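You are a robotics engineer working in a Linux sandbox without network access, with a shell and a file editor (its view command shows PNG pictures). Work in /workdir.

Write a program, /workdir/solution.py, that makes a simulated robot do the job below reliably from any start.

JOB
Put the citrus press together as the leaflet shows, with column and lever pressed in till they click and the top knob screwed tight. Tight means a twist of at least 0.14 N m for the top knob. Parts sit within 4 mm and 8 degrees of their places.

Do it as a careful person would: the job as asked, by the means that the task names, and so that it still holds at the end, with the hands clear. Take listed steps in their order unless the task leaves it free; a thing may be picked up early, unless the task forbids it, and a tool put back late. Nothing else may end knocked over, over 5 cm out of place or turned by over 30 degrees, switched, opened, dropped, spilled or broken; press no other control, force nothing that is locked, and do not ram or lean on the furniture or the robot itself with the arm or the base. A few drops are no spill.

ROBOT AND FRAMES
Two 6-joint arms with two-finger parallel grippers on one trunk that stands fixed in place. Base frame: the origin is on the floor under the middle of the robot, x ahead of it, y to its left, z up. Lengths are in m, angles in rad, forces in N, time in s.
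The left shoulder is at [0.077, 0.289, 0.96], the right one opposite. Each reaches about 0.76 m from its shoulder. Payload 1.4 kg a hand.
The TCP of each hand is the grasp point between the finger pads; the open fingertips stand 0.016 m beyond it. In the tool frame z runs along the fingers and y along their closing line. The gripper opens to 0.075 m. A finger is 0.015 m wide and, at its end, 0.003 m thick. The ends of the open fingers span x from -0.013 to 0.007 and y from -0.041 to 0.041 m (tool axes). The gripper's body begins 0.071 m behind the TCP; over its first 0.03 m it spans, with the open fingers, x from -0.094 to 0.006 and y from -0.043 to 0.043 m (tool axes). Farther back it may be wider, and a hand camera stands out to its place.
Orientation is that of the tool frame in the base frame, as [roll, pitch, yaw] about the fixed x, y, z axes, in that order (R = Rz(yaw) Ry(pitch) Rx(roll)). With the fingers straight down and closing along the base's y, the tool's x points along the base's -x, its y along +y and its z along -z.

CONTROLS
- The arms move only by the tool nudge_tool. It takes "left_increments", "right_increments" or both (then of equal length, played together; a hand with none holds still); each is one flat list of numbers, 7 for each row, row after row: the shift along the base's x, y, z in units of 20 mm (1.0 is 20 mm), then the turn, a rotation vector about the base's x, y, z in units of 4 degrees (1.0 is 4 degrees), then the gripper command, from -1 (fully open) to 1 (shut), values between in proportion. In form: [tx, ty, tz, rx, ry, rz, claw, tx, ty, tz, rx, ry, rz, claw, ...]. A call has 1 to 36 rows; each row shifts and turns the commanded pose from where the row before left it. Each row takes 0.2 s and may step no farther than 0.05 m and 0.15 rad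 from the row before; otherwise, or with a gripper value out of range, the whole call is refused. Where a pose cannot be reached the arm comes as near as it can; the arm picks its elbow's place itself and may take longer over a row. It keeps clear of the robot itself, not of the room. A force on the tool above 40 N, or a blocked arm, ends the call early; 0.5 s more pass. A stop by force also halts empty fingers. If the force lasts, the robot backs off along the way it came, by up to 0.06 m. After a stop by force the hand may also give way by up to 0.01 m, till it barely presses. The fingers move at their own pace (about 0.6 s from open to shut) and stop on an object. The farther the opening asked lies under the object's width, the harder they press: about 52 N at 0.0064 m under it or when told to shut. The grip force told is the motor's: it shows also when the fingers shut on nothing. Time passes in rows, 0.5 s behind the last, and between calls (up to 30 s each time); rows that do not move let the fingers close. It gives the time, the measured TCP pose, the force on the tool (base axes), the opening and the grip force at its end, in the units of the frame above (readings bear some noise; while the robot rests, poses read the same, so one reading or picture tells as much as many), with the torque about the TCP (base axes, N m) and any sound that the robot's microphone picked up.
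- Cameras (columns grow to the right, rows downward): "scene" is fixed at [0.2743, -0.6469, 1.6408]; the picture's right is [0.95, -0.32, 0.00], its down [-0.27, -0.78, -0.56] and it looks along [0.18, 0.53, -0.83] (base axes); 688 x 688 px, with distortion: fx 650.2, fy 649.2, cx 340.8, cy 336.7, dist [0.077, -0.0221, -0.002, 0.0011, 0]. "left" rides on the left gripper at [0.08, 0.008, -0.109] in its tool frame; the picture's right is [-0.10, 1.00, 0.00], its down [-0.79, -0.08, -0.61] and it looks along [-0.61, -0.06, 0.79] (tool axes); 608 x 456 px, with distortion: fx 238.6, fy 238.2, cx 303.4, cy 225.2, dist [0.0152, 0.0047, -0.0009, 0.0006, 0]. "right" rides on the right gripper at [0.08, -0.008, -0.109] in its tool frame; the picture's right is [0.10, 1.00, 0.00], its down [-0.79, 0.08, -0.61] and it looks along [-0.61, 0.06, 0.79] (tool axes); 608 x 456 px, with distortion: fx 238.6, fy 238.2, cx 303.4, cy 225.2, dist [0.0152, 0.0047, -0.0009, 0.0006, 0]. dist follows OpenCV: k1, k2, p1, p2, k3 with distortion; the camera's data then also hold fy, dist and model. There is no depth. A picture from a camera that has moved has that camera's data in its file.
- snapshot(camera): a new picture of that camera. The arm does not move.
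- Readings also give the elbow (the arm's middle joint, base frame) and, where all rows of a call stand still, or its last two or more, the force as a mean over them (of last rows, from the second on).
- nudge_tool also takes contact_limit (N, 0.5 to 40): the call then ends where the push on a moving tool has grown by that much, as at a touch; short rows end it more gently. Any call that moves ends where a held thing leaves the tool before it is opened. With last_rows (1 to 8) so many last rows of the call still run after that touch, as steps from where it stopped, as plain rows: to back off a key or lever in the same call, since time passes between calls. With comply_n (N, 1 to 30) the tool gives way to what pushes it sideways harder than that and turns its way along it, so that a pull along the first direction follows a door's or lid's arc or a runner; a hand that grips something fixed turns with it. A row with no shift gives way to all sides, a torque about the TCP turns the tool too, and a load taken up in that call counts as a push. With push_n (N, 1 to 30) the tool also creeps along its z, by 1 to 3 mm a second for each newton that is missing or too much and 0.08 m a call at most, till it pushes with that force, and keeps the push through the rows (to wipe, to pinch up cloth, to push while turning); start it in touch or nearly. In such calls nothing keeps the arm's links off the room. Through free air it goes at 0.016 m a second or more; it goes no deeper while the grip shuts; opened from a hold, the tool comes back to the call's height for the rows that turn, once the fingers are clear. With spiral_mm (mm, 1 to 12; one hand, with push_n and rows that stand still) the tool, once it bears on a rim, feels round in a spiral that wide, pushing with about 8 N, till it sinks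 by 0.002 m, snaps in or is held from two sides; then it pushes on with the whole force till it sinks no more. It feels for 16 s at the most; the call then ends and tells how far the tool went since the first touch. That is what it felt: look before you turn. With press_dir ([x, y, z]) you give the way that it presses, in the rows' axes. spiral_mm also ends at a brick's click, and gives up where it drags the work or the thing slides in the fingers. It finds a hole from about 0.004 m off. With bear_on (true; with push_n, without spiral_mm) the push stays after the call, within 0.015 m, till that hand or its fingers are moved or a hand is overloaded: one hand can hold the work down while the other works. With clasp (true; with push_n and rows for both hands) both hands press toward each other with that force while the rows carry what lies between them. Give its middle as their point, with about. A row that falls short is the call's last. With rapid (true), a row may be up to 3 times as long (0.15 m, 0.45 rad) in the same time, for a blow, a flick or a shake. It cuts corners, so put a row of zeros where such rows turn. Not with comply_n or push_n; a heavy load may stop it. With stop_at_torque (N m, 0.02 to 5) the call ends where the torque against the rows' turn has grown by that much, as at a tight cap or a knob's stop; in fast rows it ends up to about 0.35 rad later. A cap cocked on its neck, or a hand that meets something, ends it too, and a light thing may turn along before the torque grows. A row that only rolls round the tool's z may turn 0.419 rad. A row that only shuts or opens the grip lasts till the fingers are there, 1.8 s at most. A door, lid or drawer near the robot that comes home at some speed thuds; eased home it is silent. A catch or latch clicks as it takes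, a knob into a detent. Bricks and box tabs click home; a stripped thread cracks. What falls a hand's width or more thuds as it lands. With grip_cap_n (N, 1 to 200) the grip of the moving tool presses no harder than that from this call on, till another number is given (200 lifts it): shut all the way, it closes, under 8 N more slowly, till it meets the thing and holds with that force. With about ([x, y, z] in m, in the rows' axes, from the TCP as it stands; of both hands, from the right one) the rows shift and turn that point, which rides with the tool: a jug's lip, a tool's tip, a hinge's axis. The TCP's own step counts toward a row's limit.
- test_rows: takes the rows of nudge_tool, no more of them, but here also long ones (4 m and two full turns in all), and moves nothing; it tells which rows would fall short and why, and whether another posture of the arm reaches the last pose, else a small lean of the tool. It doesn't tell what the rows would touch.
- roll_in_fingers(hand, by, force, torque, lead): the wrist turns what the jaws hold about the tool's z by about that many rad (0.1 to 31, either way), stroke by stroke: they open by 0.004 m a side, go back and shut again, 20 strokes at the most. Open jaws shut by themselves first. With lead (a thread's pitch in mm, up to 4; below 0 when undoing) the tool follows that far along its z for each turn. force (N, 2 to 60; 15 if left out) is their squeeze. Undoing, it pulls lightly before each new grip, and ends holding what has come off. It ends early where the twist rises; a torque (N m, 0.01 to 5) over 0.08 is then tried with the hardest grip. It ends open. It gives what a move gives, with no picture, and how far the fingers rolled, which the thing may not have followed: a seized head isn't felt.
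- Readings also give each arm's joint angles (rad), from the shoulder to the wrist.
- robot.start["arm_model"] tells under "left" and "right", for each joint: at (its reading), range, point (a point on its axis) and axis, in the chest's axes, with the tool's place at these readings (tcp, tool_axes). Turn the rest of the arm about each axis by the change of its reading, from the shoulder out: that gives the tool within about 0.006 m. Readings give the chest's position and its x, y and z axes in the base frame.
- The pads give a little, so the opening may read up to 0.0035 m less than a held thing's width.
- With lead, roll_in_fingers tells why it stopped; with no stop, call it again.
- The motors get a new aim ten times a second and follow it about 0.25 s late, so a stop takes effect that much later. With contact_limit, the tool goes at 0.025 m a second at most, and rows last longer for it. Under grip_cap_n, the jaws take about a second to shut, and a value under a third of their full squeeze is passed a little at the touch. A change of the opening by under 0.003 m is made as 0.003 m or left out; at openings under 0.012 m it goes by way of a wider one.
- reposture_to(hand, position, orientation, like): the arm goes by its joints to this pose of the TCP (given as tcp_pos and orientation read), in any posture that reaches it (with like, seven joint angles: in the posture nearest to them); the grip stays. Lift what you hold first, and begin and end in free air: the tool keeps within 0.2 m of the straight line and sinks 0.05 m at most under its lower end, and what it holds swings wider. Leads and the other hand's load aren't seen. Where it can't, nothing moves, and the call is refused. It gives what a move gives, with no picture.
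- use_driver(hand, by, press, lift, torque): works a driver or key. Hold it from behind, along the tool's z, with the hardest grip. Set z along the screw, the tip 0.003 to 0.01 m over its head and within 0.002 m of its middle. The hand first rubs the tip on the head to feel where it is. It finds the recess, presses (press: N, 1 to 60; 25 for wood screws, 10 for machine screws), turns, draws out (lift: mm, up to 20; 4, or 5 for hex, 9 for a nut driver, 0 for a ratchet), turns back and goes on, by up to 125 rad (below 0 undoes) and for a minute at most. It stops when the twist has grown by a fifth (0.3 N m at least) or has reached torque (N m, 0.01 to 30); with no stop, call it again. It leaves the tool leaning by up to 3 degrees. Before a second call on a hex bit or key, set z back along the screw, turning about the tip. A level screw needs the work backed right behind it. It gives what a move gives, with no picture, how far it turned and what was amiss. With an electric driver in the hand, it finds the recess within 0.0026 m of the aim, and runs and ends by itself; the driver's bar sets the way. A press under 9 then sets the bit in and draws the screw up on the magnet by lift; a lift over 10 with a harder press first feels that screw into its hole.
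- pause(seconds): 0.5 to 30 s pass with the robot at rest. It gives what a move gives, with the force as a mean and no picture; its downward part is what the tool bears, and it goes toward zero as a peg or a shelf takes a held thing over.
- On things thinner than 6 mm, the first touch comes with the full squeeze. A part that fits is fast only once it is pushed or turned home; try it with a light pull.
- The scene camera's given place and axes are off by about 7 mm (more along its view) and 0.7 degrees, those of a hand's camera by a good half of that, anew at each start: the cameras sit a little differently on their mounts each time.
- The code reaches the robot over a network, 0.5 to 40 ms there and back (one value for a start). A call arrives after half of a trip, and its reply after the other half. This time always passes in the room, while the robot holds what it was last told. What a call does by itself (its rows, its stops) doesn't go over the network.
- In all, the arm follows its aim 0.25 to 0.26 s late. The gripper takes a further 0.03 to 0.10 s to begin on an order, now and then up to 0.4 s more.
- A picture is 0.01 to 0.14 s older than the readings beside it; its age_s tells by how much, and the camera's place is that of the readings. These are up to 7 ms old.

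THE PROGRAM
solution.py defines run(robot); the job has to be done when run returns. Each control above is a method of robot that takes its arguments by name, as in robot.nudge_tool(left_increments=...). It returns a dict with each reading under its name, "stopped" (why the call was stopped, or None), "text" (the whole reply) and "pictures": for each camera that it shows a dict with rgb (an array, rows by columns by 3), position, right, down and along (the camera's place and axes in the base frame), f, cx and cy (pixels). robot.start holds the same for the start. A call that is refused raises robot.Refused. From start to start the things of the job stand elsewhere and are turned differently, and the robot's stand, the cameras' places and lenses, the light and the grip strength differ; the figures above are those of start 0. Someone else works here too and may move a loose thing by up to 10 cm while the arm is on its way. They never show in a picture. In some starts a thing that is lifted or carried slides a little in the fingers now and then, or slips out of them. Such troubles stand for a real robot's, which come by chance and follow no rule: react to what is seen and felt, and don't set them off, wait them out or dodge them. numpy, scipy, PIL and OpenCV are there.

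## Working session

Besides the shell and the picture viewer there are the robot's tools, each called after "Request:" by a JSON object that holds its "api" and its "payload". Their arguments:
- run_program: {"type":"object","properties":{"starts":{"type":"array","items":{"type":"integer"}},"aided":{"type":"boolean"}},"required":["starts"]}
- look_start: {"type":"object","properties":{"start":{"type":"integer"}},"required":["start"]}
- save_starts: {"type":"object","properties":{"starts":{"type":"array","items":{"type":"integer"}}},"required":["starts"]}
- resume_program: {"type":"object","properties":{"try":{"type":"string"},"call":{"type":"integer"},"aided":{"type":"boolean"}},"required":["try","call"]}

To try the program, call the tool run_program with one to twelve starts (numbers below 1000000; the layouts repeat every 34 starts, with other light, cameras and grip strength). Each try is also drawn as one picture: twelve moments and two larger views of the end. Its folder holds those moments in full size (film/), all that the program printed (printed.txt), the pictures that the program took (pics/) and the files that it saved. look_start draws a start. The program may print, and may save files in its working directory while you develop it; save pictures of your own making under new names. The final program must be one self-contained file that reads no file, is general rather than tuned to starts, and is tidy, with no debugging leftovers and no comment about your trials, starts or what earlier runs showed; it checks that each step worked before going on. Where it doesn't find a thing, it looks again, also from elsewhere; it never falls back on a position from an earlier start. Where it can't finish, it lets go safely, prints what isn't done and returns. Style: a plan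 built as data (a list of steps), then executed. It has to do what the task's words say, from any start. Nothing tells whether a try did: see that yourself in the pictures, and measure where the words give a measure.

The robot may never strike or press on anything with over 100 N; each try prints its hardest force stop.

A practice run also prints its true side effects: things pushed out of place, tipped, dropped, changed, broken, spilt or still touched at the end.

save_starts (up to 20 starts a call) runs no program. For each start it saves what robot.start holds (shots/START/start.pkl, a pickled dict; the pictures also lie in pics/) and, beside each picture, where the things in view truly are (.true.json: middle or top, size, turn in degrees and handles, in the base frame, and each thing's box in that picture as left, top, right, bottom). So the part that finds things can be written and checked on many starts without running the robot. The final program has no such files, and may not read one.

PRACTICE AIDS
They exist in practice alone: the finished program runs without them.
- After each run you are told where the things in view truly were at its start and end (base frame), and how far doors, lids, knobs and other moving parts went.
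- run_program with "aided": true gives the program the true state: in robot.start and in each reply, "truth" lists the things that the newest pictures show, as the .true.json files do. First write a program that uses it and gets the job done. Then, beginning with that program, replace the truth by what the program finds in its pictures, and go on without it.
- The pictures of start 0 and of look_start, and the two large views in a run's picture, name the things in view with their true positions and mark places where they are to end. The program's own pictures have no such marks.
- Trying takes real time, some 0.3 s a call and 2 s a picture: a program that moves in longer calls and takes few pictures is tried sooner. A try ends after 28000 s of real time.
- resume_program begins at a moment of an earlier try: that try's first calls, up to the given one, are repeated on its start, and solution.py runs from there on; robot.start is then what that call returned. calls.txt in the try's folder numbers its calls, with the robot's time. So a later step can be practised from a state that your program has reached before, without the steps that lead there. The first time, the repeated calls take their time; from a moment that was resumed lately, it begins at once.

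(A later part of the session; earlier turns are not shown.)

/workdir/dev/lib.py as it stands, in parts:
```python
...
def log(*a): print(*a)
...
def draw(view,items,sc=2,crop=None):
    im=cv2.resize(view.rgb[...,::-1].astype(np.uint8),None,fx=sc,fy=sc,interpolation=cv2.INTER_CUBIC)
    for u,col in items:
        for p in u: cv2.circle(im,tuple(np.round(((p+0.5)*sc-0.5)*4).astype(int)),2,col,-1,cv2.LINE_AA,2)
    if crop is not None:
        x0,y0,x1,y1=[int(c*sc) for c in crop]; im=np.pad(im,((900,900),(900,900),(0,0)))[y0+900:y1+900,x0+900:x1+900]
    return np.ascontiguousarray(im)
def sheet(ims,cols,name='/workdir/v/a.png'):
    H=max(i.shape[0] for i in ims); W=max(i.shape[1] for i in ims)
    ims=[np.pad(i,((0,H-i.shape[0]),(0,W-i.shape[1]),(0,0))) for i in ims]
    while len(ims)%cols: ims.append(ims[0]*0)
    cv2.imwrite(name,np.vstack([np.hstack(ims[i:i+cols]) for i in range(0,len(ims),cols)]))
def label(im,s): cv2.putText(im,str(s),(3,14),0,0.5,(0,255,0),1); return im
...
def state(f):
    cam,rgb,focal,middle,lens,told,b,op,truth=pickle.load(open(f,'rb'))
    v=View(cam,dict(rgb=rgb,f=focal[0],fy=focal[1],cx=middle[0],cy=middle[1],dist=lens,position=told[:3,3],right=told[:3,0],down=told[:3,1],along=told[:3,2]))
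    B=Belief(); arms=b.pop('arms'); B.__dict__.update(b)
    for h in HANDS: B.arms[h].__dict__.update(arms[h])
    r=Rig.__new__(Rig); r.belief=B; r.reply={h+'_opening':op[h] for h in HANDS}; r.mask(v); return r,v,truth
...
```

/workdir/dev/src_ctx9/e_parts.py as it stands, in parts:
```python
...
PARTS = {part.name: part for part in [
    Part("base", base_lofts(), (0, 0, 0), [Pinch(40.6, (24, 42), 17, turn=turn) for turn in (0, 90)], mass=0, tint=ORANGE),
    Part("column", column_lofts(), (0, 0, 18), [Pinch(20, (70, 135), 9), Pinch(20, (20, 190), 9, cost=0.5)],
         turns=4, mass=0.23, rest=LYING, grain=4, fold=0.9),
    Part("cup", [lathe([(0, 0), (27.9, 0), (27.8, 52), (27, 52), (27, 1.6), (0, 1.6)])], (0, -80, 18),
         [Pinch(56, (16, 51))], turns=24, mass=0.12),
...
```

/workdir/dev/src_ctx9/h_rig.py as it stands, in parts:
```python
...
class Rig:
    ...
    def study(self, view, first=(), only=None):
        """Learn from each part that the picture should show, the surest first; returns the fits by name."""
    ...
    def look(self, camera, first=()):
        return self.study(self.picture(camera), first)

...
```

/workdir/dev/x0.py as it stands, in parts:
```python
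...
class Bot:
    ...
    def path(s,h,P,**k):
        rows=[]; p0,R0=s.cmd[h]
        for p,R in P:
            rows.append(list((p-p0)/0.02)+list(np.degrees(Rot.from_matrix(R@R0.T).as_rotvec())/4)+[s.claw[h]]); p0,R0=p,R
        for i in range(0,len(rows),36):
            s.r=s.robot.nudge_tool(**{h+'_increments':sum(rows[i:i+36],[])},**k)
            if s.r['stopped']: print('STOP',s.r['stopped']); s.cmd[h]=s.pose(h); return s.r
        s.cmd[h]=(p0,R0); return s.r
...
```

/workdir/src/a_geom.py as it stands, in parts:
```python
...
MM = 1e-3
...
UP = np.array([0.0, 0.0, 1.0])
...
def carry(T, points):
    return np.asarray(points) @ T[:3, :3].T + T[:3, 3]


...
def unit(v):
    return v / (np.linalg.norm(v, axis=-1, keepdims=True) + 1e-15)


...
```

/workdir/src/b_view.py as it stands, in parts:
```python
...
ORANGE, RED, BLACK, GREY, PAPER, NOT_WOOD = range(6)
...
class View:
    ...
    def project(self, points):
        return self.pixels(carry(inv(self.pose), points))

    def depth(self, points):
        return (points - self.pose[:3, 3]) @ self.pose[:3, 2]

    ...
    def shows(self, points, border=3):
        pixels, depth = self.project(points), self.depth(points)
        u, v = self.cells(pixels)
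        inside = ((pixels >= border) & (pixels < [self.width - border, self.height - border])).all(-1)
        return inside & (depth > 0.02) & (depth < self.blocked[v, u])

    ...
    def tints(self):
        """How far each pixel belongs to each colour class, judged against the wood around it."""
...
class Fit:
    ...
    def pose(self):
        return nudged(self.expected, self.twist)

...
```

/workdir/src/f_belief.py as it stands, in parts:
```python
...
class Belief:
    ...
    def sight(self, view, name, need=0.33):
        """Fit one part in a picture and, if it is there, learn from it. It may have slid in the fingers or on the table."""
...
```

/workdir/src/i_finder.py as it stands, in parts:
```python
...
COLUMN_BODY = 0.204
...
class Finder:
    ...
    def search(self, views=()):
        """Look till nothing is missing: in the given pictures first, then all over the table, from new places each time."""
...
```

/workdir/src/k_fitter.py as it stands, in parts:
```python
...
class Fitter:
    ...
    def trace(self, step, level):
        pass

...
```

View /workdir/v/a.png

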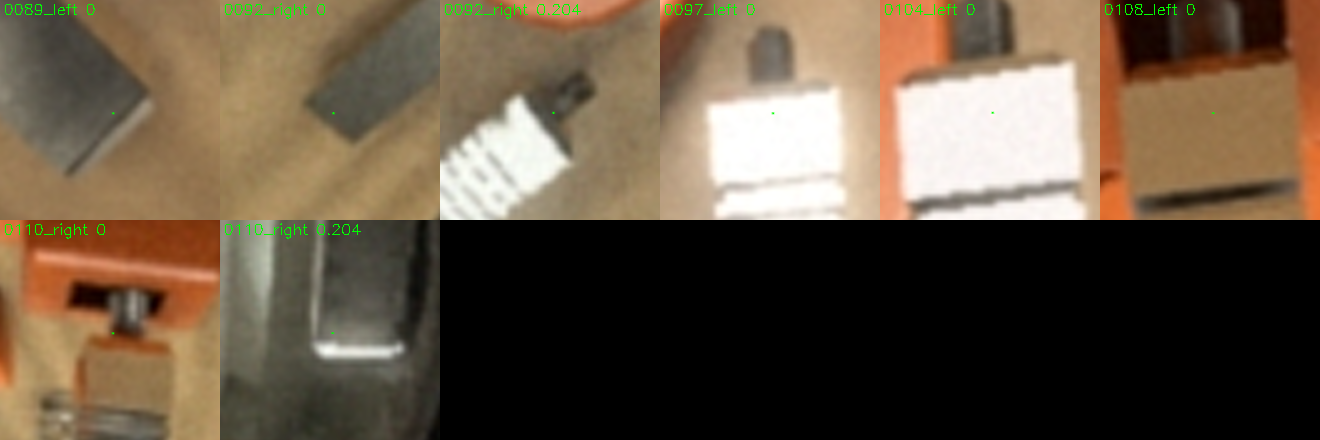

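```bash
cd /workdir/dev; cat > t32.py <<'E'
from lib import *
import re
out=[]
for lg in sorted(glob.glob('/workdir/runs/04[1456]_*/log.txt')):
    d=os.path.dirname(lg); L=open(lg).read().splitlines()
    if '528' in d: continue
    for i,l in enumerate(L):
        m=re.search(r' stud \[ *(\S+) +(\S+) *\]',l)
        if not m: continue
        end=int(float(m[2])>float(m[1]))
        if '516' in d and m[1].startswith('6'): end=1
        looks=[re.search(r'look (\d+) (\w+)',x) for x in L[max(0,i-3):i] if ' look ' in x][-2:]
        S=[]
        for k in looks:
            r,v,t=state(f'{d}/o/{int(k[1]):04d}_{k[2]}.pkl'); B=r.belief
            if 'column' not in B.local: continue
            B.sight(v,'base'); B.sight(v,'column'); v.pose=B.pose(v.camera+' camera'); T=B.pose('column')
            for e in (0,1):
                axis=carry(T,np.outer(e*COLUMN_BODY+(2*e-1)*np.arange(-12,27)*MM,UP)); aside=unit(np.cross(T[:3,2],axis[12]-v.pose[:3,3]))
                g=axis[None]+np.arange(-16,17)[:,None,None]*MM*aside
                if v.shows(g[8:-8].reshape(-1,3)).all():
                    p=v.project(g.reshape(-1,3)).reshape(33,39,2).astype(np.float32)
                    rgb=cv2.remap(v.rgb,p[...,0],p[...,1],cv2.INTER_LINEAR); nw=cv2.remap(v.tints[...,NOT_WOOD].astype(np.float32)*v.TINT,p[...,0],p[...,1],cv2.INTER_LINEAR)
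                    S.append((e==end,rgb,nw,np.linalg.norm(p[0,12]-p[-1,12])/32,np.linalg.norm(p[16,0]-p[16,-1])/38,unit(axis[12]-v.pose[:3,3])@unit(axis[-1]-axis[0])))
        out.append((d[-12:],S))
pickle.dump(out,open('stud.pkl','wb'))
for want in (True,False):
    ims=[np.hstack([s[1][...,::-1],np.repeat((s[2]*255).astype(np.uint8)[...,None],3,2)]) for _,S in out for s in S if s[0]==want]
    sheet([cv2.resize(np.pad(i,((1,1),(1,1),(0,0))),None,fx=2,fy=2) for i in ims],10,f'/workdir/v/{"ab"[want]}.png')
a,b=cv2.imread('/workdir/v/a.png'),cv2.imread('/workdir/v/b.png'); cv2.imwrite('/workdir/v/a.png',np.vstack([b,b[:15]*0+255,a]))
E
python t32.py; grep -n "NOT_WOOD" ../src/b_view.py; sed -n '/^class View/,/^class Fit/p' ../src/b_view.py | head -90
```

```text
5:ORANGE, RED, BLACK, GREY, PAPER, NOT_WOOD = range(6)
class View:
    """One picture with its lens, and the maps drawn from it; they are kept as small whole numbers."""

    TONE, LIGHT, TINT = np.float32(1 / 4096), np.float32(1 / 60000), np.float32(1 / 255)

    def __init__(self, camera, picture):
        self.camera = camera
        rgb = np.asarray(picture["rgb"], np.float32)
        self.height, self.width = rgb.shape[:2]
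        self.focal = np.array([picture["f"], picture.get("fy", picture["f"])])
        self.middle = np.array([picture["cx"], picture["cy"]])
        self.lens = np.asarray(picture.get("dist", np.zeros(5)), float)
        u, _, vt = np.linalg.svd(np.array([picture[k] for k in ("right", "down", "along")]).T)
        self.told = pose(picture["position"], u @ vt)
        self.pose = self.told
        self.blocked, self.posture = np.full((self.height, self.width), 9.0, np.float16), None
        r, g, b = np.moveaxis(np.log(rgb + 22), 2, 0)
        chroma = cv2.GaussianBlur(np.dstack([2.2 * (r - g), 1.2 * (g - b)]), (0, 0), 0.8)
        self.tones = (np.dstack([cv2.GaussianBlur(0.4 * r + 0.45 * g + 0.15 * b, (0, 0), 0.55), chroma]) / self.TONE).astype(np.int16)
        self.light = (cv2.GaussianBlur(((rgb + 14) / 269) ** 2.4, (0, 0), 0.55) / self.LIGHT).astype(np.uint16)

    def pixels(self, local):
        depth = np.maximum(local[..., 2], 0.01)
        x, y = local[..., 0] / depth, local[..., 1] / depth
        k1, k2, p1, p2, k3 = self.lens
        r2 = np.minimum(x * x + y * y, 2.8 if self.camera != "scene" else 1.0)
        gain = 1 + r2 * (k1 + r2 * (k2 + r2 * k3))
        bent = np.stack([x * gain + 2 * p1 * x * y + p2 * (r2 + 2 * x * x),
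                         y * gain + p1 * (r2 + 2 * y * y) + 2 * p2 * x * y], -1)
        return bent * self.focal + self.middle

    def project(self, points):
        return self.pixels(carry(inv(self.pose), points))

    def depth(self, points):
        return (points - self.pose[:3, 3]) @ self.pose[:3, 2]

    def on_table(self, stride):
        """Where the rays of a grid of pixels meet the level of the table top."""
        grid = np.dstack(np.meshgrid(np.arange(0, self.width, stride), np.arange(0, self.height, stride))).astype(float)
        flat = (grid - self.middle) / self.focal
        for _ in range(3):
            flat -= (self.pixels(np.dstack([flat, np.ones(flat.shape[:2])])) - grid) / self.focal
        rays = flat @ self.pose[:3, :2].T + self.pose[:3, 2]
        return self.pose[:2, 3] + rays[..., :2] * (TABLE_TOP - self.pose[2, 3]) / np.minimum(rays[..., 2:], -0.01)

    def cells(self, pixels):
        return np.moveaxis(np.round(np.clip(pixels, 0, np.float32([self.width - 1, self.height - 1]))).astype(np.int32), -1, 0)

    def shows(self, points, border=3):
        pixels, depth = self.project(points), self.depth(points)
        u, v = self.cells(pixels)
        inside = ((pixels >= border) & (pixels < [self.width - border, self.height - border])).all(-1)
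        return inside & (depth > 0.02) & (depth < self.blocked[v, u])

    def block(self, pieces, balls):
        """Note how far one sees at each pixel before the robot's own meshes and balls are in the way."""
        patches = []
        for mesh, T in pieces:
            corners = carry(T, mesh.points)[mesh.faces]
            depth = self.depth(corners)
            ahead = depth.max(1) > 0.012
            patches += zip(depth[ahead].min(1), self.project(corners[ahead]))
        around = np.arange(12) * np.pi / 6
        for centre, radius in zip(*balls):
            ray = unit(centre - self.pose[:3, 3])
            side = unit(np.cross(ray, self.pose[:3, 1] + 0.01))
            if self.depth(centre) > radius:
                rim = centre + 1.1 * radius * (np.outer(np.cos(around), side) + np.outer(np.sin(around), np.cross(ray, side)))
                patches.append((self.depth(centre) - radius, self.project(rim)))
        blocked = np.full((self.height, self.width), 9.0, np.float32)
        for depth, outline in sorted(patches, key=lambda patch: -patch[0]):
            cv2.fillConvexPoly(blocked, np.round(np.clip(outline, -3000, 3000)).astype(np.int32), float(depth))
        self.blocked = cv2.erode(blocked, cv2.getStructuringElement(cv2.MORPH_ELLIPSE, (7, 7))).astype(np.float16)

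    @cached_property
    def tints(self):
        """How far each pixel belongs to each colour class, judged against the wood around it."""
        spots, tones, free = self.on_table(3), self.tones * self.TONE, self.blocked > 8
        sample = tones[::3, ::3][((spots > TABLE_MIDDLE[0]) & (spots < TABLE_MIDDLE[1])).all(2) & free[::3, ::3]]
        sample = sample[(sample[:, 1] > 0.12) & (sample[:, 1] < 0.75) & (sample[:, 2] > 0.15)]
        if len(sample) < 55:
            return None
        wood = np.median(sample, 0)
        for width in (0.2, 0.15, 0.15):
            like = np.exp(-0.5 * (((sample - wood) / [2 * width, width, width]) ** 2).sum(1))
            wood = like @ sample / like.sum()
        for reach in (40, 14):
            like = np.exp(-0.5 * (((tones - np.float32(wood)) / np.float32([0.22, 0.09, 0.09])) ** 2).sum(2)) * free
            wood = ((cv2.GaussianBlur(tones * like[..., None], (0, 0), reach) + 0.02 * np.float32(wood))
```

View /workdir/v/a.png

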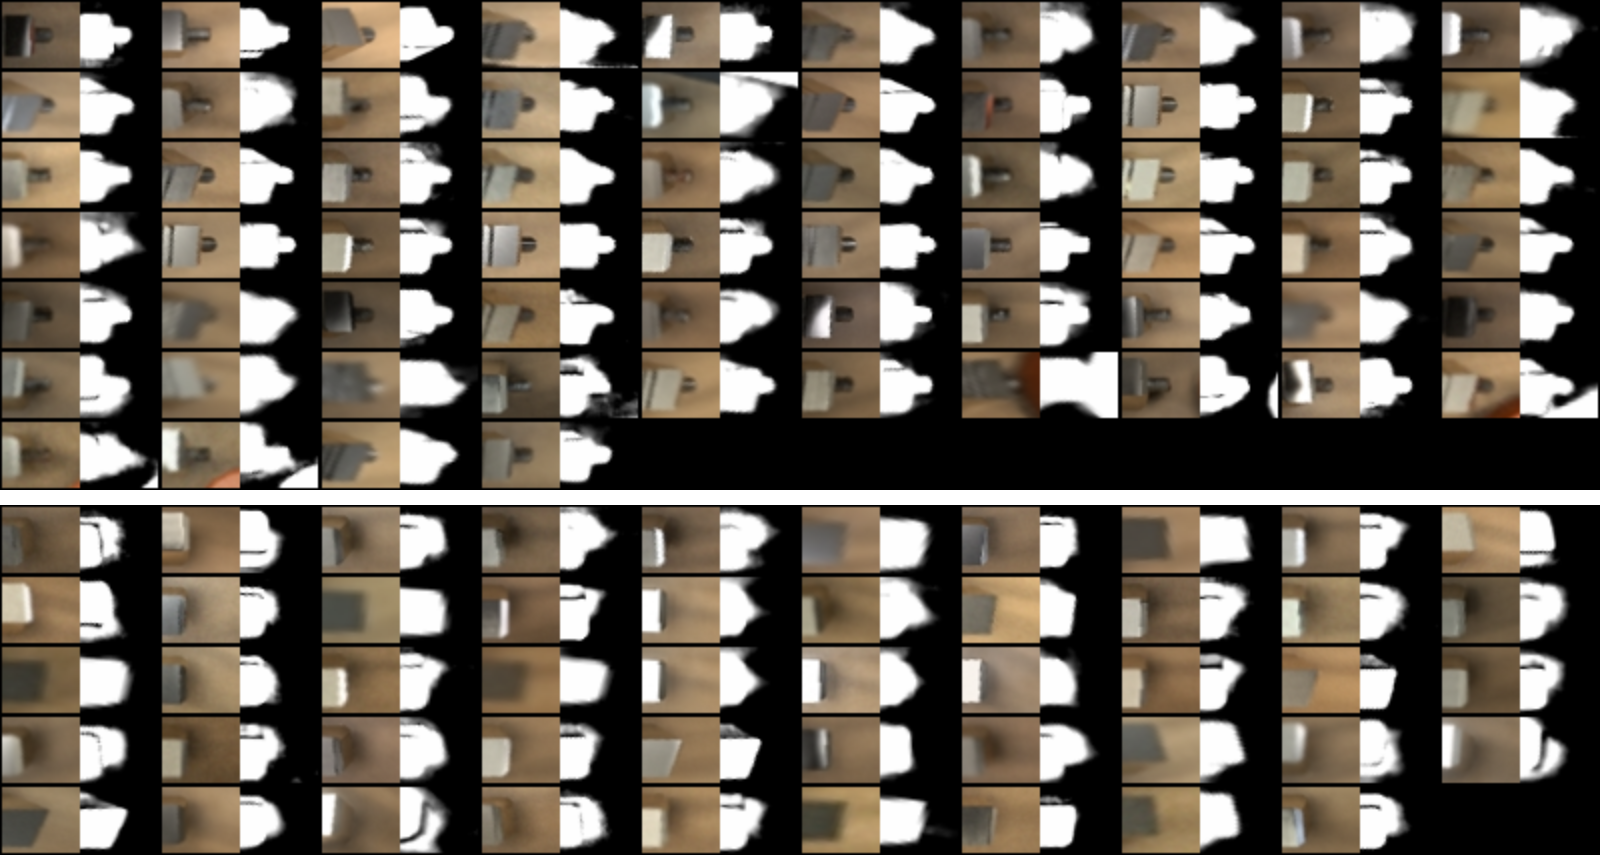

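```bash
cd /workdir/dev; cat > t33.py <<'E'
import pickle,numpy as np,cv2,itertools
from scipy import ndimage
out=pickle.load(open('stud.pkl','rb')); np.set_printoptions(precision=2,suppress=True,linewidth=200)
def feat(rgb,wl,wc,fl,n,w):
    r,g,b=np.moveaxis(np.log(rgb+22.),2,0); t=wl*(0.4*r+0.45*g+0.15*b)+wc*(2.2*(r-g)+1.2*(g-b))
    t=ndimage.uniform_filter1d(t,w,0); c=np.minimum(t[13-fl:20-fl],t[13+fl:20+fl])-t[13:20]
    return ndimage.uniform_filter1d(np.maximum(c,0)**0.7,n,1)[:,12:30].max()
res=[]
for p in itertools.product((0,0.5,1),(0,0.5,1),(5,6,7),(5,7,9),(3,5)):
    if not (p[0] or p[1]): continue
    a=np.array([feat(s[1],*p) for _,S in out for s in S if s[0]]); b=np.array([feat(s[1],*p) for _,S in out for s in S if not s[0]])
    res.append(((a.mean()-b.mean())/np.hypot(a.std(),b.std()),(a[:,None]<=b).mean(),p,np.sort(a)[:6],np.sort(b)[-6:]))
for r in sorted(res,key=lambda r:-r[0])[:5]+sorted(res,key=lambda r:r[1])[:3]: print(*r)
p=max(res,key=lambda r:r[0])[2]
print(sorted((round(feat(s[1],*p),2),round(s[3],1),round(s[4],1),round(s[5],1)) for _,S in out for s in S if s[0])[:12].__repr__().replace('np.float32','').replace('np.float64',''))
E
python t33.py
```

```text
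3.4295281924248138 0.0028698979591836736 (0.5, 1, 5, 9, 5) [0.17 0.17 0.22 0.28 0.29 0.3 ] [0.16 0.16 0.18 0.18 0.18 0.25]
3.4021333943230108 0.002232142857142857 (0.5, 1, 6, 9, 5) [0.19 0.26 0.27 0.33 0.34 0.34] [0.19 0.21 0.22 0.22 0.22 0.31]
3.390573683558838 0.001913265306122449 (0.5, 1, 6, 9, 3) [0.22 0.25 0.27 0.35 0.36 0.37] [0.2  0.21 0.22 0.23 0.24 0.33]
3.3811253962869388 0.002232142857142857 (0.5, 1, 5, 7, 5) [0.19 0.2  0.23 0.3  0.3  0.31] [0.18 0.19 0.19 0.2  0.21 0.29]
3.330546040015032 0.00350765306122449 (0.5, 1, 6, 7, 5) [0.22 0.28 0.29 0.35 0.35 0.36] [0.23 0.23 0.23 0.24 0.25 0.37]
2.919997474328632 0.0012755102040816326 (0, 0.5, 5, 9, 3) [0.12 0.13 0.13 0.14 0.14 0.15] [0.07 0.08 0.09 0.09 0.13 0.13]
2.919997474328632 0.0012755102040816326 (0, 1, 5, 9, 3) [0.19 0.21 0.22 0.22 0.23 0.24] [0.12 0.13 0.14 0.15 0.21 0.22]
2.8273386101719695 0.001913265306122449 (0, 0.5, 5, 9, 5) [0.1  0.1  0.12 0.12 0.12 0.13] [0.07 0.07 0.08 0.09 0.12 0.12]
[((0.17), (0.8), (0.4), (0.8)), ((0.17), (0.8), (0.8), (-0.4)), ((0.22), (0.7), (0.4), (0.8)), ((0.28), (0.6), (0.4), (0.7)), ((0.29), (0.6), (0.4), (0.7)), ((0.3), (0.6), (0.4), (0.7)), ((0.3), (0.7), (0.5), (0.7)), ((0.34), (0.8), (0.8), (-0.4)), ((0.34), (0.8), (0.8), (-0.2)), ((0.34), (0.9), (0.7), (0.7)), ((0.34), (1.3), (1.1), (0.1)), ((0.37), (0.7), (0.5), (0.7))]
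```

```bash
cd /workdir; tail -32 runs/046_start516/log.txt | grep -v " look\|settle" | tr -s ' ' | cut -c1-170; tail -12 runs/046_start516/moves.txt | tr -s ' '| cut -c1-200
```

```text
 435.9 watch True [ -42.3 -266.3 73.2] cpu 0.4 calls 1
 438.2 z 26 off [-0.5 0.1 25.3 0.3 0.1 -0.1] F [ 0. 0.4 -1.1] push 0
 439.2 z 21 off [-0. -1.4 22.5 -0. 0. -0.1] F [ 0.4 0.6 -3.1] push 2
 440.1 z 21 off [ 1.2 0. 18.2 -0.3 0.3 -0.1] F [-0.5 1.9 -0.9] push 3
 441.2 z 1 off [ 2.6 -1. 11.2 -0.4 -1. 0.2] F [-3.4 3.8 4. ] push 0
 442.2 z 9 off [ 2.3 -2.8 14.1 -1.1 -0.7 0.1] F [ 2.7 -4.2 -0.8] push 5
 444.7 z 9 off [ 0.4 -3.5 14.1 -1.8 -0.5 -0.4] F [-1.2 2. 4.3] push 7
 448.1 z 9 off [ 0. -3.5 15.2 -2.5 -0.6 -0.4] F [ 2.4 -2.1 4.5] push 10
 448.1 SNAG the column jams
 456.6 best column left skew 0 cost 0.1 final True w 20 at [ -0. 17.6 104. ] pick (-14, 79) place (-14, 79) [ 411.1 -102.1] cpu 0.0 calls 0
 464.8 watch True [ -41.5 -266.3 74.2] cpu 0.4 calls 1
 467.7 z 26 off [-0.7 0.9 26.4 0.2 -0.1 0.2] F [-0.6 1.3 -0.9] push 0
 468.6 z 21 off [ 0.8 -1. 24.4 -0.5 -0.1 0.2] F [ 0.8 -0.7 0.4] push 2
 469.6 z 21 off [ 0.3 -1.9 23. -0.5 0. -0.3] F [ 0.6 -1.3 -0.3] push 3
 471.3 z 21 off [ 0. -2.4 20. -0.8 0.2 -0. ] F [ 1.9 -0.4 -1.4] push 3
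 472.4 z 1 off [ 2.3 -1.6 11. -0.9 -0.7 0.5] F [-3.3 2. 2.9] push 0
 473.3 z 9 off [ 0.8 -3.9 13.7 -1.4 -0.8 0.2] F [ 1.6 -2.8 0.6] push 5
 475.9 z 9 off [-0.2 -3.6 14. -2.2 -0.4 -0.1] F [0.5 0.6 4. ] push 7
 479.2 z 9 off [-1. -3.4 15. -2.7 -0.6 -0.3] F [ 2.5 -1.4 3.9] push 10
 479.2 SNAG the column jams
 479.2 STOPPED the column gives too much trouble
 479.2 REPLY 265 {'stopped': 'stopped in row 29 (left hand): the force on the tool passed its limit at 40 N (the readings are from after the stop); the commanded pose is 
 492.2 END cpu 92 wall 724 calls 267 MB 460
255 255 l 1 [-1.068 0.571 2.063 -0.723 0.786 -0.268] dq [ 1.8 -5.8 -7.5 -52. 6.4 0.2] F [-1.2 0.5 -1.2 0.1 0.1 0. ] op 19.7 
256 256 l 1 [-1.066 0.575 2.065 -0.741 0.787 -0.268] dq [ 0.8 -8.3 -8.8 -43.3 11.8 -0.5] F [-1.9 2.1 -3.1 -0.1 -0. 0.1] op 19.7 
257 257 l 2 [-1.07 0.582 2.067 -0.746 0.795 -0.27 ] dq [ 2. -4.7 -9. -47.4 8.7 -6. ] F [-0.6 1.3 -0.9 0.1 0.1 -0. ] op 19.7 
258 258 l 2 [-1.068 0.593 2.067 -0.761 0.792 -0.276] dq [ 1.6 0.7 -1.9 -5.8 -4.2 -1.5] F [ 0.8 -0.7 0.4 0. -0. 0.1] op 19.7 
259 259 l 2 [-1.066 0.595 2.07 -0.764 0.781 -0.276] dq [-0.8 8. 4.8 11.2 3.9 4.6] F [ 0.6 -1.3 -0.3 -0.1 -0.2 -0. ] op 19.7 
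260 260 l 6 [-1.067 0.604 2.07 -0.769 0.784 -0.284] dq [-1.4 -2.4 10. 6.3 4.1 12.4] F [ 1.9 -0.4 -1.4 -0.1 -0.2 0. ] op 19.7 
261 261 l 3 [-1.07 0.64 2.074 -0.832 0.802 -0.274] dq [ -1.9 9.8 -3.5 -45.6 2.8 2.2] F [-3.3 2. 2.9 0.2 0.4 0. ] op 19.7 
262 262 l 2 [-1.074 0.634 2.08 -0.827 0.797 -0.277] dq [ 0.7 5.8 20.3 54.1 -16.9 3.5] F [ 1.6 -2.8 0.6 -0. -0.1 0. ] op 19.7 
263 263 l 10 [-1.068 0.626 2.097 -0.834 0.782 -0.289] dq [-2.4 21.1 21.3 90. -4.2 13. ] F [ 0.5 0.6 4. -0.1 -0.1 -0.1] op 19.7 
264 264 l 14 [-1.069 0.623 2.109 -0.845 0.779 -0.289] dq [ 1.1 30.6 37. 131.9 -16.2 15.8] F [ 2.5 -1.4 3.9 -0.1 -0.3 -0. ] op 19.7 
265 266 l 31 [-0.479 0.507 1.615 0.501 0.08 -1.265] dq [ 14.7 212. 104.1 289.3 -239.4 -278.7] F [-1.1 -1.8 -3.8 0.5 0.2 -0.1] op 17.8 stopped in row 29 (left hand): the force on the tool passed 
267 267 r 23 [-0.346 -0.439 1.893 1.407 -0.002 0.008] dq [ -6.3 -15.9 4.8 -2.5 -2.8 -4.6] F [-0.5 0. -1. 0. -0. 0. ] op 74.9 
```

```bash
cd /workdir; W=140 dev/lg 046_start49 "===== column" 48 | grep -v settle; W=140 dev/lg 046_start63 "===== head" 36 | grep -v settle
```

```text
 90.5 ===== column
 90.5 look 38 scene lea:0.59/1.3 bas:0.76/0.1 hea:0.64/0.4 fun:0.77/0.2 str:0.86/0.3 cup:0.69/0.2 spa:0.82/0.1 rin:0.69/0.9 spr:0.46/0.2 lev
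 90.5 best column left skew 0 cost 1.0 final True w 20 at [ -0. 17. 112.] pick (-91, -35) place (0, 55) [593.6 -68.8] calls 0
 112.0 look 42 left rin:0.78/1.5 buf:0.79/2.5 bas:0.87/0.3 col:0.66/0.5
 113.2 look 44 left rin:0.78/0.5 col:0.65/0.3 buf:0.81/1.2
 117.2 look 48 left rin:0.76/2.2 bas:0.91/0.1 buf:0.80/1.3 col:0.74/0.4
 117.2 take column opening 19.6 inhand [ 0. -1.1 -0.1 0.4 -0.1 -0. ] F [ 3.2 -4.5 -4.1] dz 10.4 calls 10
 117.2 best column left skew 0 cost 0.1 final True w 20 at [ 0. 15.9 111.9] pick (-91, -35) place (0, 55) [593.5 -68.9] calls 0
 124.5 look 50 left lea:0.72/4.5 bas:0.71/1.5 kno:0.44/3.1 col:0.86/1.4 lev:0.45/2.4
 125.8 look 52 left lea:0.71/2.4 bas:0.59/1.2 kno:0.51/1.3 lev:0.54/1.3 col:0.73/1.0 fun:0.69/0.3
 131.4 watch True [ 40.9 -216. 31.7] calls 1
 131.4 look 54 right lea!:0.03/0.9 bas!:0.13/1.5 rin!:0.25/4.3 col!:0.07/1.8
 135.8 z 26 off [-1.4 -0.3 26.5 -0. 0.2 0.1] F [ 4.1 -4.8 -2.3] push 0
 136.7 z 21 off [-0.6 1.5 25.4 -0. 0.5 -0. ] F [ 1.6 -2.7 0.9] push 2
 137.6 z 21 off [-1.1 0.5 25.4 0. 0.1 -0.3] F [ 1. -0.6 2.2] push 3
 139.4 z 21 off [-0.8 0.8 25.1 0.3 0.5 -0.2] F [-4.3 3.9 -1.9] push 3
 141.5 z 21 off [-0.7 1.1 25.4 0.4 0.6 -0.1] F [-1.2 0.1 0.6] push 3
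 144.2 z 21 off [ 0.1 -1.1 10.7 0.3 0.7 -0.1] F [-5.9 7.2 -2.1] push 4
 145.1 z 1 off [ 0.9 -1.2 0.4 0.1 0.5 -0. ] F [ 5.5 -4.7 -0.1] push 0
 146.1 z 0 off [ 0.8 -2.1 0.1 0.3 0.2 -0.2] F [ 1.6 -1.2 3.3] push 4
 147.6 jab 9.0 [-0.8 -0.9 -0.5 0.5 0.3 -0.2] False
 149.8 jab 12.7 [ 1.2 1.4 -0.7 0.9 0.3 0. ] False
 152.2 jab 16.4 [ 1.4 0.7 -0.3 0.9 0.3 0.3] False
 152.2 REPLY 69 {'heard': 'snap'}
 154.3 jab 20.099999999999998 [-0.9 4. -2.7 0.4 0.8 1. ] True
 158.7 look 73 right lea:0.75/3.1 bas:0.69/1.7 rin:0.71/1.6 col:0.43/5.3 buf:0.48/0.8
 158.7 look 74 left lea:0.71/2.0 bas:0.71/1.0 col:0.70/3.5 fun:0.55/3.5 kno:0.46/1.7 lev:0.43/1.0
 158.7 z 0 off [ 5.3 0.9 -1.6 0.2 0.6 3.1] F 
 158.7 SNAG the column is not on its seat
 185.8 among column 0.6979720500228656
 185.8 find_among column False calls 0
 308.9 SNAG not found: column
 336.6 among column 0.694880533005453
 336.6 find_among column True calls 0
 336.6 look 155 scene lea:0.79/2.4 bas:0.72/1.7 hea:0.66/0.3 fun:0.69/0.7 str:0.86/0.2 cup:0.75/0.2 col:0.57/0.3 spa:0.79/0.0 spr:0.45/0.2 l
 336.6 DONE column off [-1.4 0.5 -0.6 -0.2 0.1 0.3]
 341.7 CHECKPOINT fit column 156
 341.7 ===== cup
 341.7 look 157 scene lea:0.80/1.5 bas:0.75/0.9 hea:0.66/0.3 fun:0.70/0.5 str:0.86/0.2 cup:0.75/0.2 col:0.57/0.3 spa:0.79/0.0 rin:0.81/0.1 s
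 341.7 best cup right skew 0 cost 0.3 final True w 56 at [-0. 4. 38.] pick (44, 40) place (30, 40) [515.4 -68.3] calls 0
 348.6 look 160 right lea:0.85/0.2 bas:0.65/2.6 spr!:0.31/1.1 cup:0.53/1.0 col:0.73/3.5 rin:0.69/1.6 buf:0.66/0.5
 350.7 look 162 right lea:0.79/1.2 bas:0.62/1.5 spr!:0.31/1.3 cup:0.54/1.4 col:0.78/0.7 rin:0.59/0.8 buf:0.67/0.5
 356.3 look 166 right lea:0.81/0.4 bas:0.67/1.3 spr!:0.30/0.9 cup:0.68/0.9 col:0.79/0.4 rin:0.74/0.3
 610.0 ===== head
 610.0 look 386 scene lea:0.70/1.0 bas:0.76/0.1 hea:0.72/0.1 rin:0.58/0.2 col:0.46/0.2 cup:0.49/0.1 fun:0.73/0.1 lev:0.76/0.3 spr:0.52/0.2 s
 610.0 best head right skew 0 cost 2.7 final True w 16 at [ 0. -49. 36.] pick (38, 60) place (-19, 60) [651.6 -69. ] calls 0
 621.2 look 390 right lea:0.76/1.4 hea:0.54/0.9 bas:0.71/0.5 lev:0.52/0.9 rin:0.72/0.2 kno:0.66/0.4 fun:0.49/0.2 cup:0.43/0.7 str:0.39/0.3 c
 623.4 look 393 right lea:0.71/1.4 hea!:0.32/0.4 bas:0.62/1.0 rin:0.68/0.7 lev:0.62/0.2 fun:0.61/0.1 cup:0.52/0.5 kno:0.67/0.1 str:0.35/0.1 
 623.4 SNAG the head is not where it was
 635.4 admit head [ 537.8 -560.2 762.5] up [0. 0. 1.] calls 0
 635.4 search done calls 0
 635.4 look 402 scene lea:0.73/0.9 bas:0.76/0.1 hea:0.51/0.3 rin:0.63/0.2 fun:0.76/0.1 col:0.45/0.2 str:0.66/0.1 cup:0.50/0.0 spr:0.52/0.1 s
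 635.4 best head right skew 0 cost 3.2 final True w 16 at [ 0. -49. 36.] pick (38, 60) place (-19, 60) [651.6 -69.1] calls 0
 645.8 look 405 right lea:0.77/0.6 hea:0.48/0.9 bas:0.73/0.2 lev:0.56/0.6 rin:0.72/0.3 kno:0.65/0.3 fun:0.61/0.3 cup:0.51/0.9 str:0.36/0.3 c
 647.2 look 407 right lea:0.73/0.3 hea!:0.31/1.3 bas:0.68/0.2 rin:0.66/0.7 lev:0.62/0.4 fun:0.54/0.3 cup:0.47/0.7 kno:0.69/0.2 str:0.37/0.2 
 647.2 SNAG the head is not where it was
 661.0 admit head [ 539.1 -559.5 762.5] up [0. 0. 1.] calls 0
 661.0 search done calls 0
 661.0 look 416 scene lea:0.72/0.8 bas:0.76/0.1 rin:0.64/0.2 hea:0.54/0.3 fun:0.76/0.1 col:0.45/0.2 str:0.67/0.1 cup:0.56/0.0 spr:0.53/0.2 s
 661.0 best head right skew 0 cost 3.6 final True w 16 at [ 0. -49. 36.] pick (38, 60) place (-19, 60) [651.6 -69. ] calls 0
 669.2 look 419 right lea:0.77/0.7 hea:0.50/0.8 bas:0.72/0.3 lev:0.56/0.3 rin:0.70/0.2 kno:0.72/0.2 fun:0.59/0.3 cup:0.47/0.8 str:0.35/0.2 c
 670.7 look 421 right lea:0.71/0.5 hea!:0.31/1.0 bas:0.65/0.8 rin:0.64/0.9 lev:0.58/0.7 fun:0.54/0.1 cup:0.57/0.5 kno:0.65/0.2 str:0.37/0.2 
 670.7 SNAG the head is not where it was
 683.6 admit head [ 537.9 -560.5 762.5] up [0. 0. 1.] calls 0
 683.6 search done calls 0
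 683.6 look 430 scene lea:0.74/0.7 hea:0.71/0.3 lev:0.79/0.2 col:0.46/0.2 spr:0.42/0.2
 683.6 by_table head right cost 5.5 calls 0
 683.6 best head right skew 0 cost 4.2 final True w 16 at [ 0. -49. 36.] pick (38, 60) place (-19, 60) [651.6 -69. ] calls 0
 694.4 look 433 right lea:0.77/0.4 hea:0.51/1.0 bas:0.67/0.5 lev:0.51/0.3 rin:0.71/0.1 kno:0.60/0.3 fun:0.55/0.4 cup:0.50/0.8 str:0.43/0.3 c
 696.0 look 435 right lea:0.70/1.0 hea!:0.32/0.7 bas:0.67/0.5 rin:0.65/0.8 lev:0.62/0.5 fun:0.57/0.4 cup:0.51/0.3 kno:0.63/0.2 str:0.39/0.1 
 696.0 SNAG the head is not where it was
 707.6 admit head [ 537.9 -560.2 762.5] up [0. 0. 1.] calls 0
 707.6 search done calls 0
 707.6 look 444 scene lea:0.74/0.6 hea:0.69/0.5 bas:0.65/0.1 rin:0.63/0.2 fun:0.75/0.1 str:0.67/0.1 col:0.47/0.1 spr:0.51/0.2 spa:0.69/0.1 k
 707.6 by_table head right cost 6.0 calls 0
```

```bash
cd /workdir; python - <<'E'
import glob,re,collections
ok=collections.defaultdict(list); bad=[]
for lg in sorted(glob.glob('runs/04[13456]_*/log.txt')):
    L=open(lg).read().splitlines()
    for i,l in enumerate(L):
        m=re.search(r' take (\w\w\w)',l); s=re.search(r'SNAG the (\w\w\w).* not where',l)
        if not(m or s): continue
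        n=(m or s)[1]; looks=[x for x in L[max(0,i-8):i] if ' look ' in x]
        v=[re.search(n+r'!?:(\S+)/',x) for x in (looks[-3:-1] if m else looks[-1:])]; v=[float(x[1]) for x in v if x]
        if m: ok[n]+=v
        else:
            nxt=next((x for x in L[i:i+6] if 'admit' in x),''); bad.append((lg[5:-8],n,v))
for n,v in ok.items(): print(n,len(v),sorted(v)[:6])
print(bad)
E
W=150 dev/lg 046_start49 "===== spring" 75 | grep -v settle | sed -n '8,42p'
```

```text
col 72 [0.41, 0.43, 0.56, 0.56, 0.6, 0.61]
cup 58 [0.49, 0.5, 0.52, 0.53, 0.53, 0.54]
spa 64 [0.57, 0.68, 0.73, 0.75, 0.75, 0.75]
rin 76 [0.49, 0.49, 0.55, 0.55, 0.57, 0.6]
fun 54 [0.54, 0.56, 0.57, 0.6, 0.63, 0.63]
str 52 [0.49, 0.5, 0.53, 0.54, 0.55, 0.56]
spr 54 [0.33, 0.34, 0.38, 0.42, 0.43, 0.43]
hea 56 [0.33, 0.38, 0.44, 0.45, 0.46, 0.47]
buf 50 [0.71, 0.72, 0.72, 0.72, 0.73, 0.74]
kno 46 [0.38, 0.4, 0.41, 0.42, 0.43, 0.43]
lev 56 [0.44, 0.44, 0.44, 0.45, 0.45, 0.49]
tha 0 []
[('041_start43', 'cup', [0.15]), ('041_start50', 'fun', [0.05]), ('045_start59', 'fun', [0.04]), ('045_start64', 'spa', [0.14]), ('045_start64', 'spa', [0.11]), ('045_start64', 'spa', [0.09]), ('045_start64', 'spa', [0.09]), ('045_start64', 'spa', [0.13]), ('045_start64', 'spa', [0.17]), ('045_start64', 'spa', [0.32]), ('045_start64', 'spa', [0.18]), ('045_start66', 'hea', [0.1]), ('045_start67', 'col', [0.01]), ('046_start49', 'hea', [0.32]), ('046_start49', 'hea', [0.32]), ('046_start516', 'col', [0.39]), ('046_start63', 'hea', [0.32]), ('046_start63', 'hea', [0.31]), ('046_start63', 'hea', [0.31]), ('046_start63', 'hea', [0.32]), ('046_start63', 'hea', [0.31]), ('046_start63', 'hea', [0.31])]
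 581.4 best spring right skew 0 cost 0.2 final True w 36 at [-0.2 -8.1 35.7] pick (32, 55) place (16, 53) [594.7 -68.1] calls 0
 591.0 look 335 right lea:0.76/0.9 col:0.47/1.1 spr:0.38/2.0
 592.2 look 337 right lea:0.70/3.4 col:0.34/3.8 spr:0.37/1.4
 597.6 watch True [-76.2 259. 72.9] calls 1
 597.6 look 339 left lea:0.72/0.8 col:0.41/0.5 str:0.54/0.5 hea:0.50/0.6 spr!:0.23/1.0 fun:0.83/0.6 rin:0.64/0.1 kno:0.57/0.1 lev:0.55/0.8
 600.6 z 109 off [ 1.2 0.4 111.7 0. -0.4 0.1] F [-3.9 -1.3 -0.7] push 0
 601.5 z 104 off [ 1.3 0.2 112.3 0.2 -0.6 -0.2] F [-5.5 -2.7 -1.3] push 2
 602.5 z 104 off [ 1.3 0.5 112.8 0.2 -0.6 0.1] F [0.5 1.9 3.8] push 3
 604.2 z 104 off [ 1.4 0. 113. 0.2 -0.9 -0. ] F [0.7 0.3 2.8] push 3
 606.4 z 104 off [ -0.5 0.2 113.3 0.1 -0.8 -0. ] F [-4.7 -2.3 -1.9] push 3
 609.0 z 104 off [ 0.2 -0.3 113. 0. -0.5 0. ] F [-0.4 -0.2 3.5] push 4
 612.7 z 104 off [ 0.7 -1. 112.8 -0.1 -0.5 -0.2] F [-6.4 -1.5 1.2] push 4
 615.3 z 104 off [ 0. 1.3 113.6 -0. -0.8 -0.2] F [-0.8 -0.1 7.6] push 6
 616.2 look 351 right lea:0.75/0.8 spr:0.39/0.9 col:0.47/0.7
 616.2 look 352 left lea:0.72/1.4 hea:0.52/0.5 col:0.41/0.5 str:0.57/0.5 fun:0.81/0.7 spr!:0.24/2.7 kno:0.54/0.1 lev:0.57/0.5
 628.1 watch True [-348.4 -10.7 -92.9] calls 2
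 628.1 look 355 left lea:0.70/1.0 str:0.62/1.3 col:0.80/0.3 fun:0.64/0.8 spr:0.42/0.9
 630.2 z 109 off [ 0.4 0.7 111.7 0.2 -0.5 -0. ] F [7.3 3.6 1.5] push 0
 631.1 z 104 off [ 1. -0.9 110.8 0.1 -0.4 -0. ] F [1.2 0.7 2.7] push 2
 632.1 z 104 off [ 0.5 0.4 111.3 0.2 -0.6 -0.1] F [2.2 1.4 3.8] push 3
 633.8 z 104 off [ 0.6 0.1 111.3 0.3 -0.9 -0. ] F [ 1.5 -0.1 2.3] push 3
 636.0 z 104 off [ 0.3 0.5 111.5 0.3 -0.8 -0. ] F [ 0.6 -0.5 0.3] push 3
 638.5 z 104 off [ 0.4 0.4 111.5 0. -0.8 -0.1] F [-0.8 -0.8 0.8] push 4
 642.3 z 104 off [ -0. -1.8 110.9 0.1 -0.7 -0.3] F [-5.1 -2.7 0.4] push 4
 644.9 z 104 off [ 0.1 -1.3 111.5 -0.1 -0.6 -0.3] F [-7.9 -1.6 2.6] push 6
 646.1 look 366 right lea:0.77/1.0 spr:0.40/1.4 col:0.47/2.8
 646.1 look 367 left lea:0.70/0.4 str:0.60/0.2 col:0.80/0.4 fun:0.67/0.6 spr:0.42/1.1
 657.0 watch True [-17. 218.3 26.9] calls 2
 657.0 look 370 left lea:0.72/1.1 col:0.36/1.3 spr!:0.21/1.2 hea:0.55/0.9 lev:0.51/0.4
 662.2 z 109 off [ 0.8 0.5 109.9 0.1 -0.2 0.1] F [-1.4 0. -1.2] push 0
 663.2 z 104 off [ 0.7 0.6 110.4 0.1 -0.4 0.1] F [1.3 1.1 3.1] push 2
 664.2 z 104 off [ 0.7 0.5 111.2 0.2 -0.7 0.1] F [0.1 0.5 1.9] push 3
 665.9 z 104 off [ 0.5 0.9 111. 0.3 -0.6 0.1] F [-2.1 -0.6 1.6] push 3
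 668.1 z 104 off [ 0.3 1.4 111.2 0.2 -0.7 0.4] F [ 0.2 -0.8 1.2] push 3
 670.6 z 104 off [ 0.7 -0. 111.2 0.3 -0.8 0.2] F [0. 0.2 3.7] push 4
```

```bash
cd /workdir/dev; cat t17.py | head -30; cat > t34.py <<'E'
from lib import *
# t34 RUN part look...  : zoomed overlay round the part's foot
run,name=sys.argv[1:3]; ims=[]
for k in sys.argv[3:]:
    r,v,t=state(glob.glob(f'/workdir/runs/{run}/o/{int(k):04d}_*.pkl')[0]); B=r.belief; r.missed=dict.fromkeys(PARTS,0)
    F=r.study(v,[name,'column']); v.pose=B.pose(v.camera+' camera')
    p=v.project(carry(B.pose(name),np.array([(0,0,0.012)])))[0]; w=v.focal[0]*0.05/v.depth(B.pose(name)[:3,3]); 
    items=[(v.project(carry(B.pose(n),F[n].trace.points)),c) for n,c in((name,(0,255,0)),('column',(255,0,255))) if n in F and len(F[n].trace)]
    for it in ([],items): ims.append(label(cv2.resize(draw(v,it,max(2,int(200/w)),(p[0]-w,p[1]-w,p[0]+w,p[1]+w)),(380,380)),k))
sheet(ims,4)
E
python t34.py 046_start49 spring 337 351 355 370
```

```text
from lib import *
# t17 part run:look ...  -> zoomed raw + overlay
name=sys.argv[1]; ims=[]
for a in sys.argv[2:]:
    run,f=a.split(':'); r,v,_=state(glob.glob(f'/workdir/runs/{run}/o/{f.zfill(4)}_*.pkl')[0]); B=r.belief; r.missed=dict.fromkeys(PARTS,0)
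    F=r.study(v,[name]); v.pose=B.pose(v.camera+' camera'); T=B.pose(name); c=v.project(carry(T,(0,-0.03,0.02))); h=110
    crop=(c[0]-h,c[1]-h,c[0]+h,c[1]+h); u=v.project(carry(T,F[name].trace.points))
    ims+= [draw(v,[],2,crop),draw(v,[(u,(0,255,0))],2,crop)]
sheet(ims,4)
```

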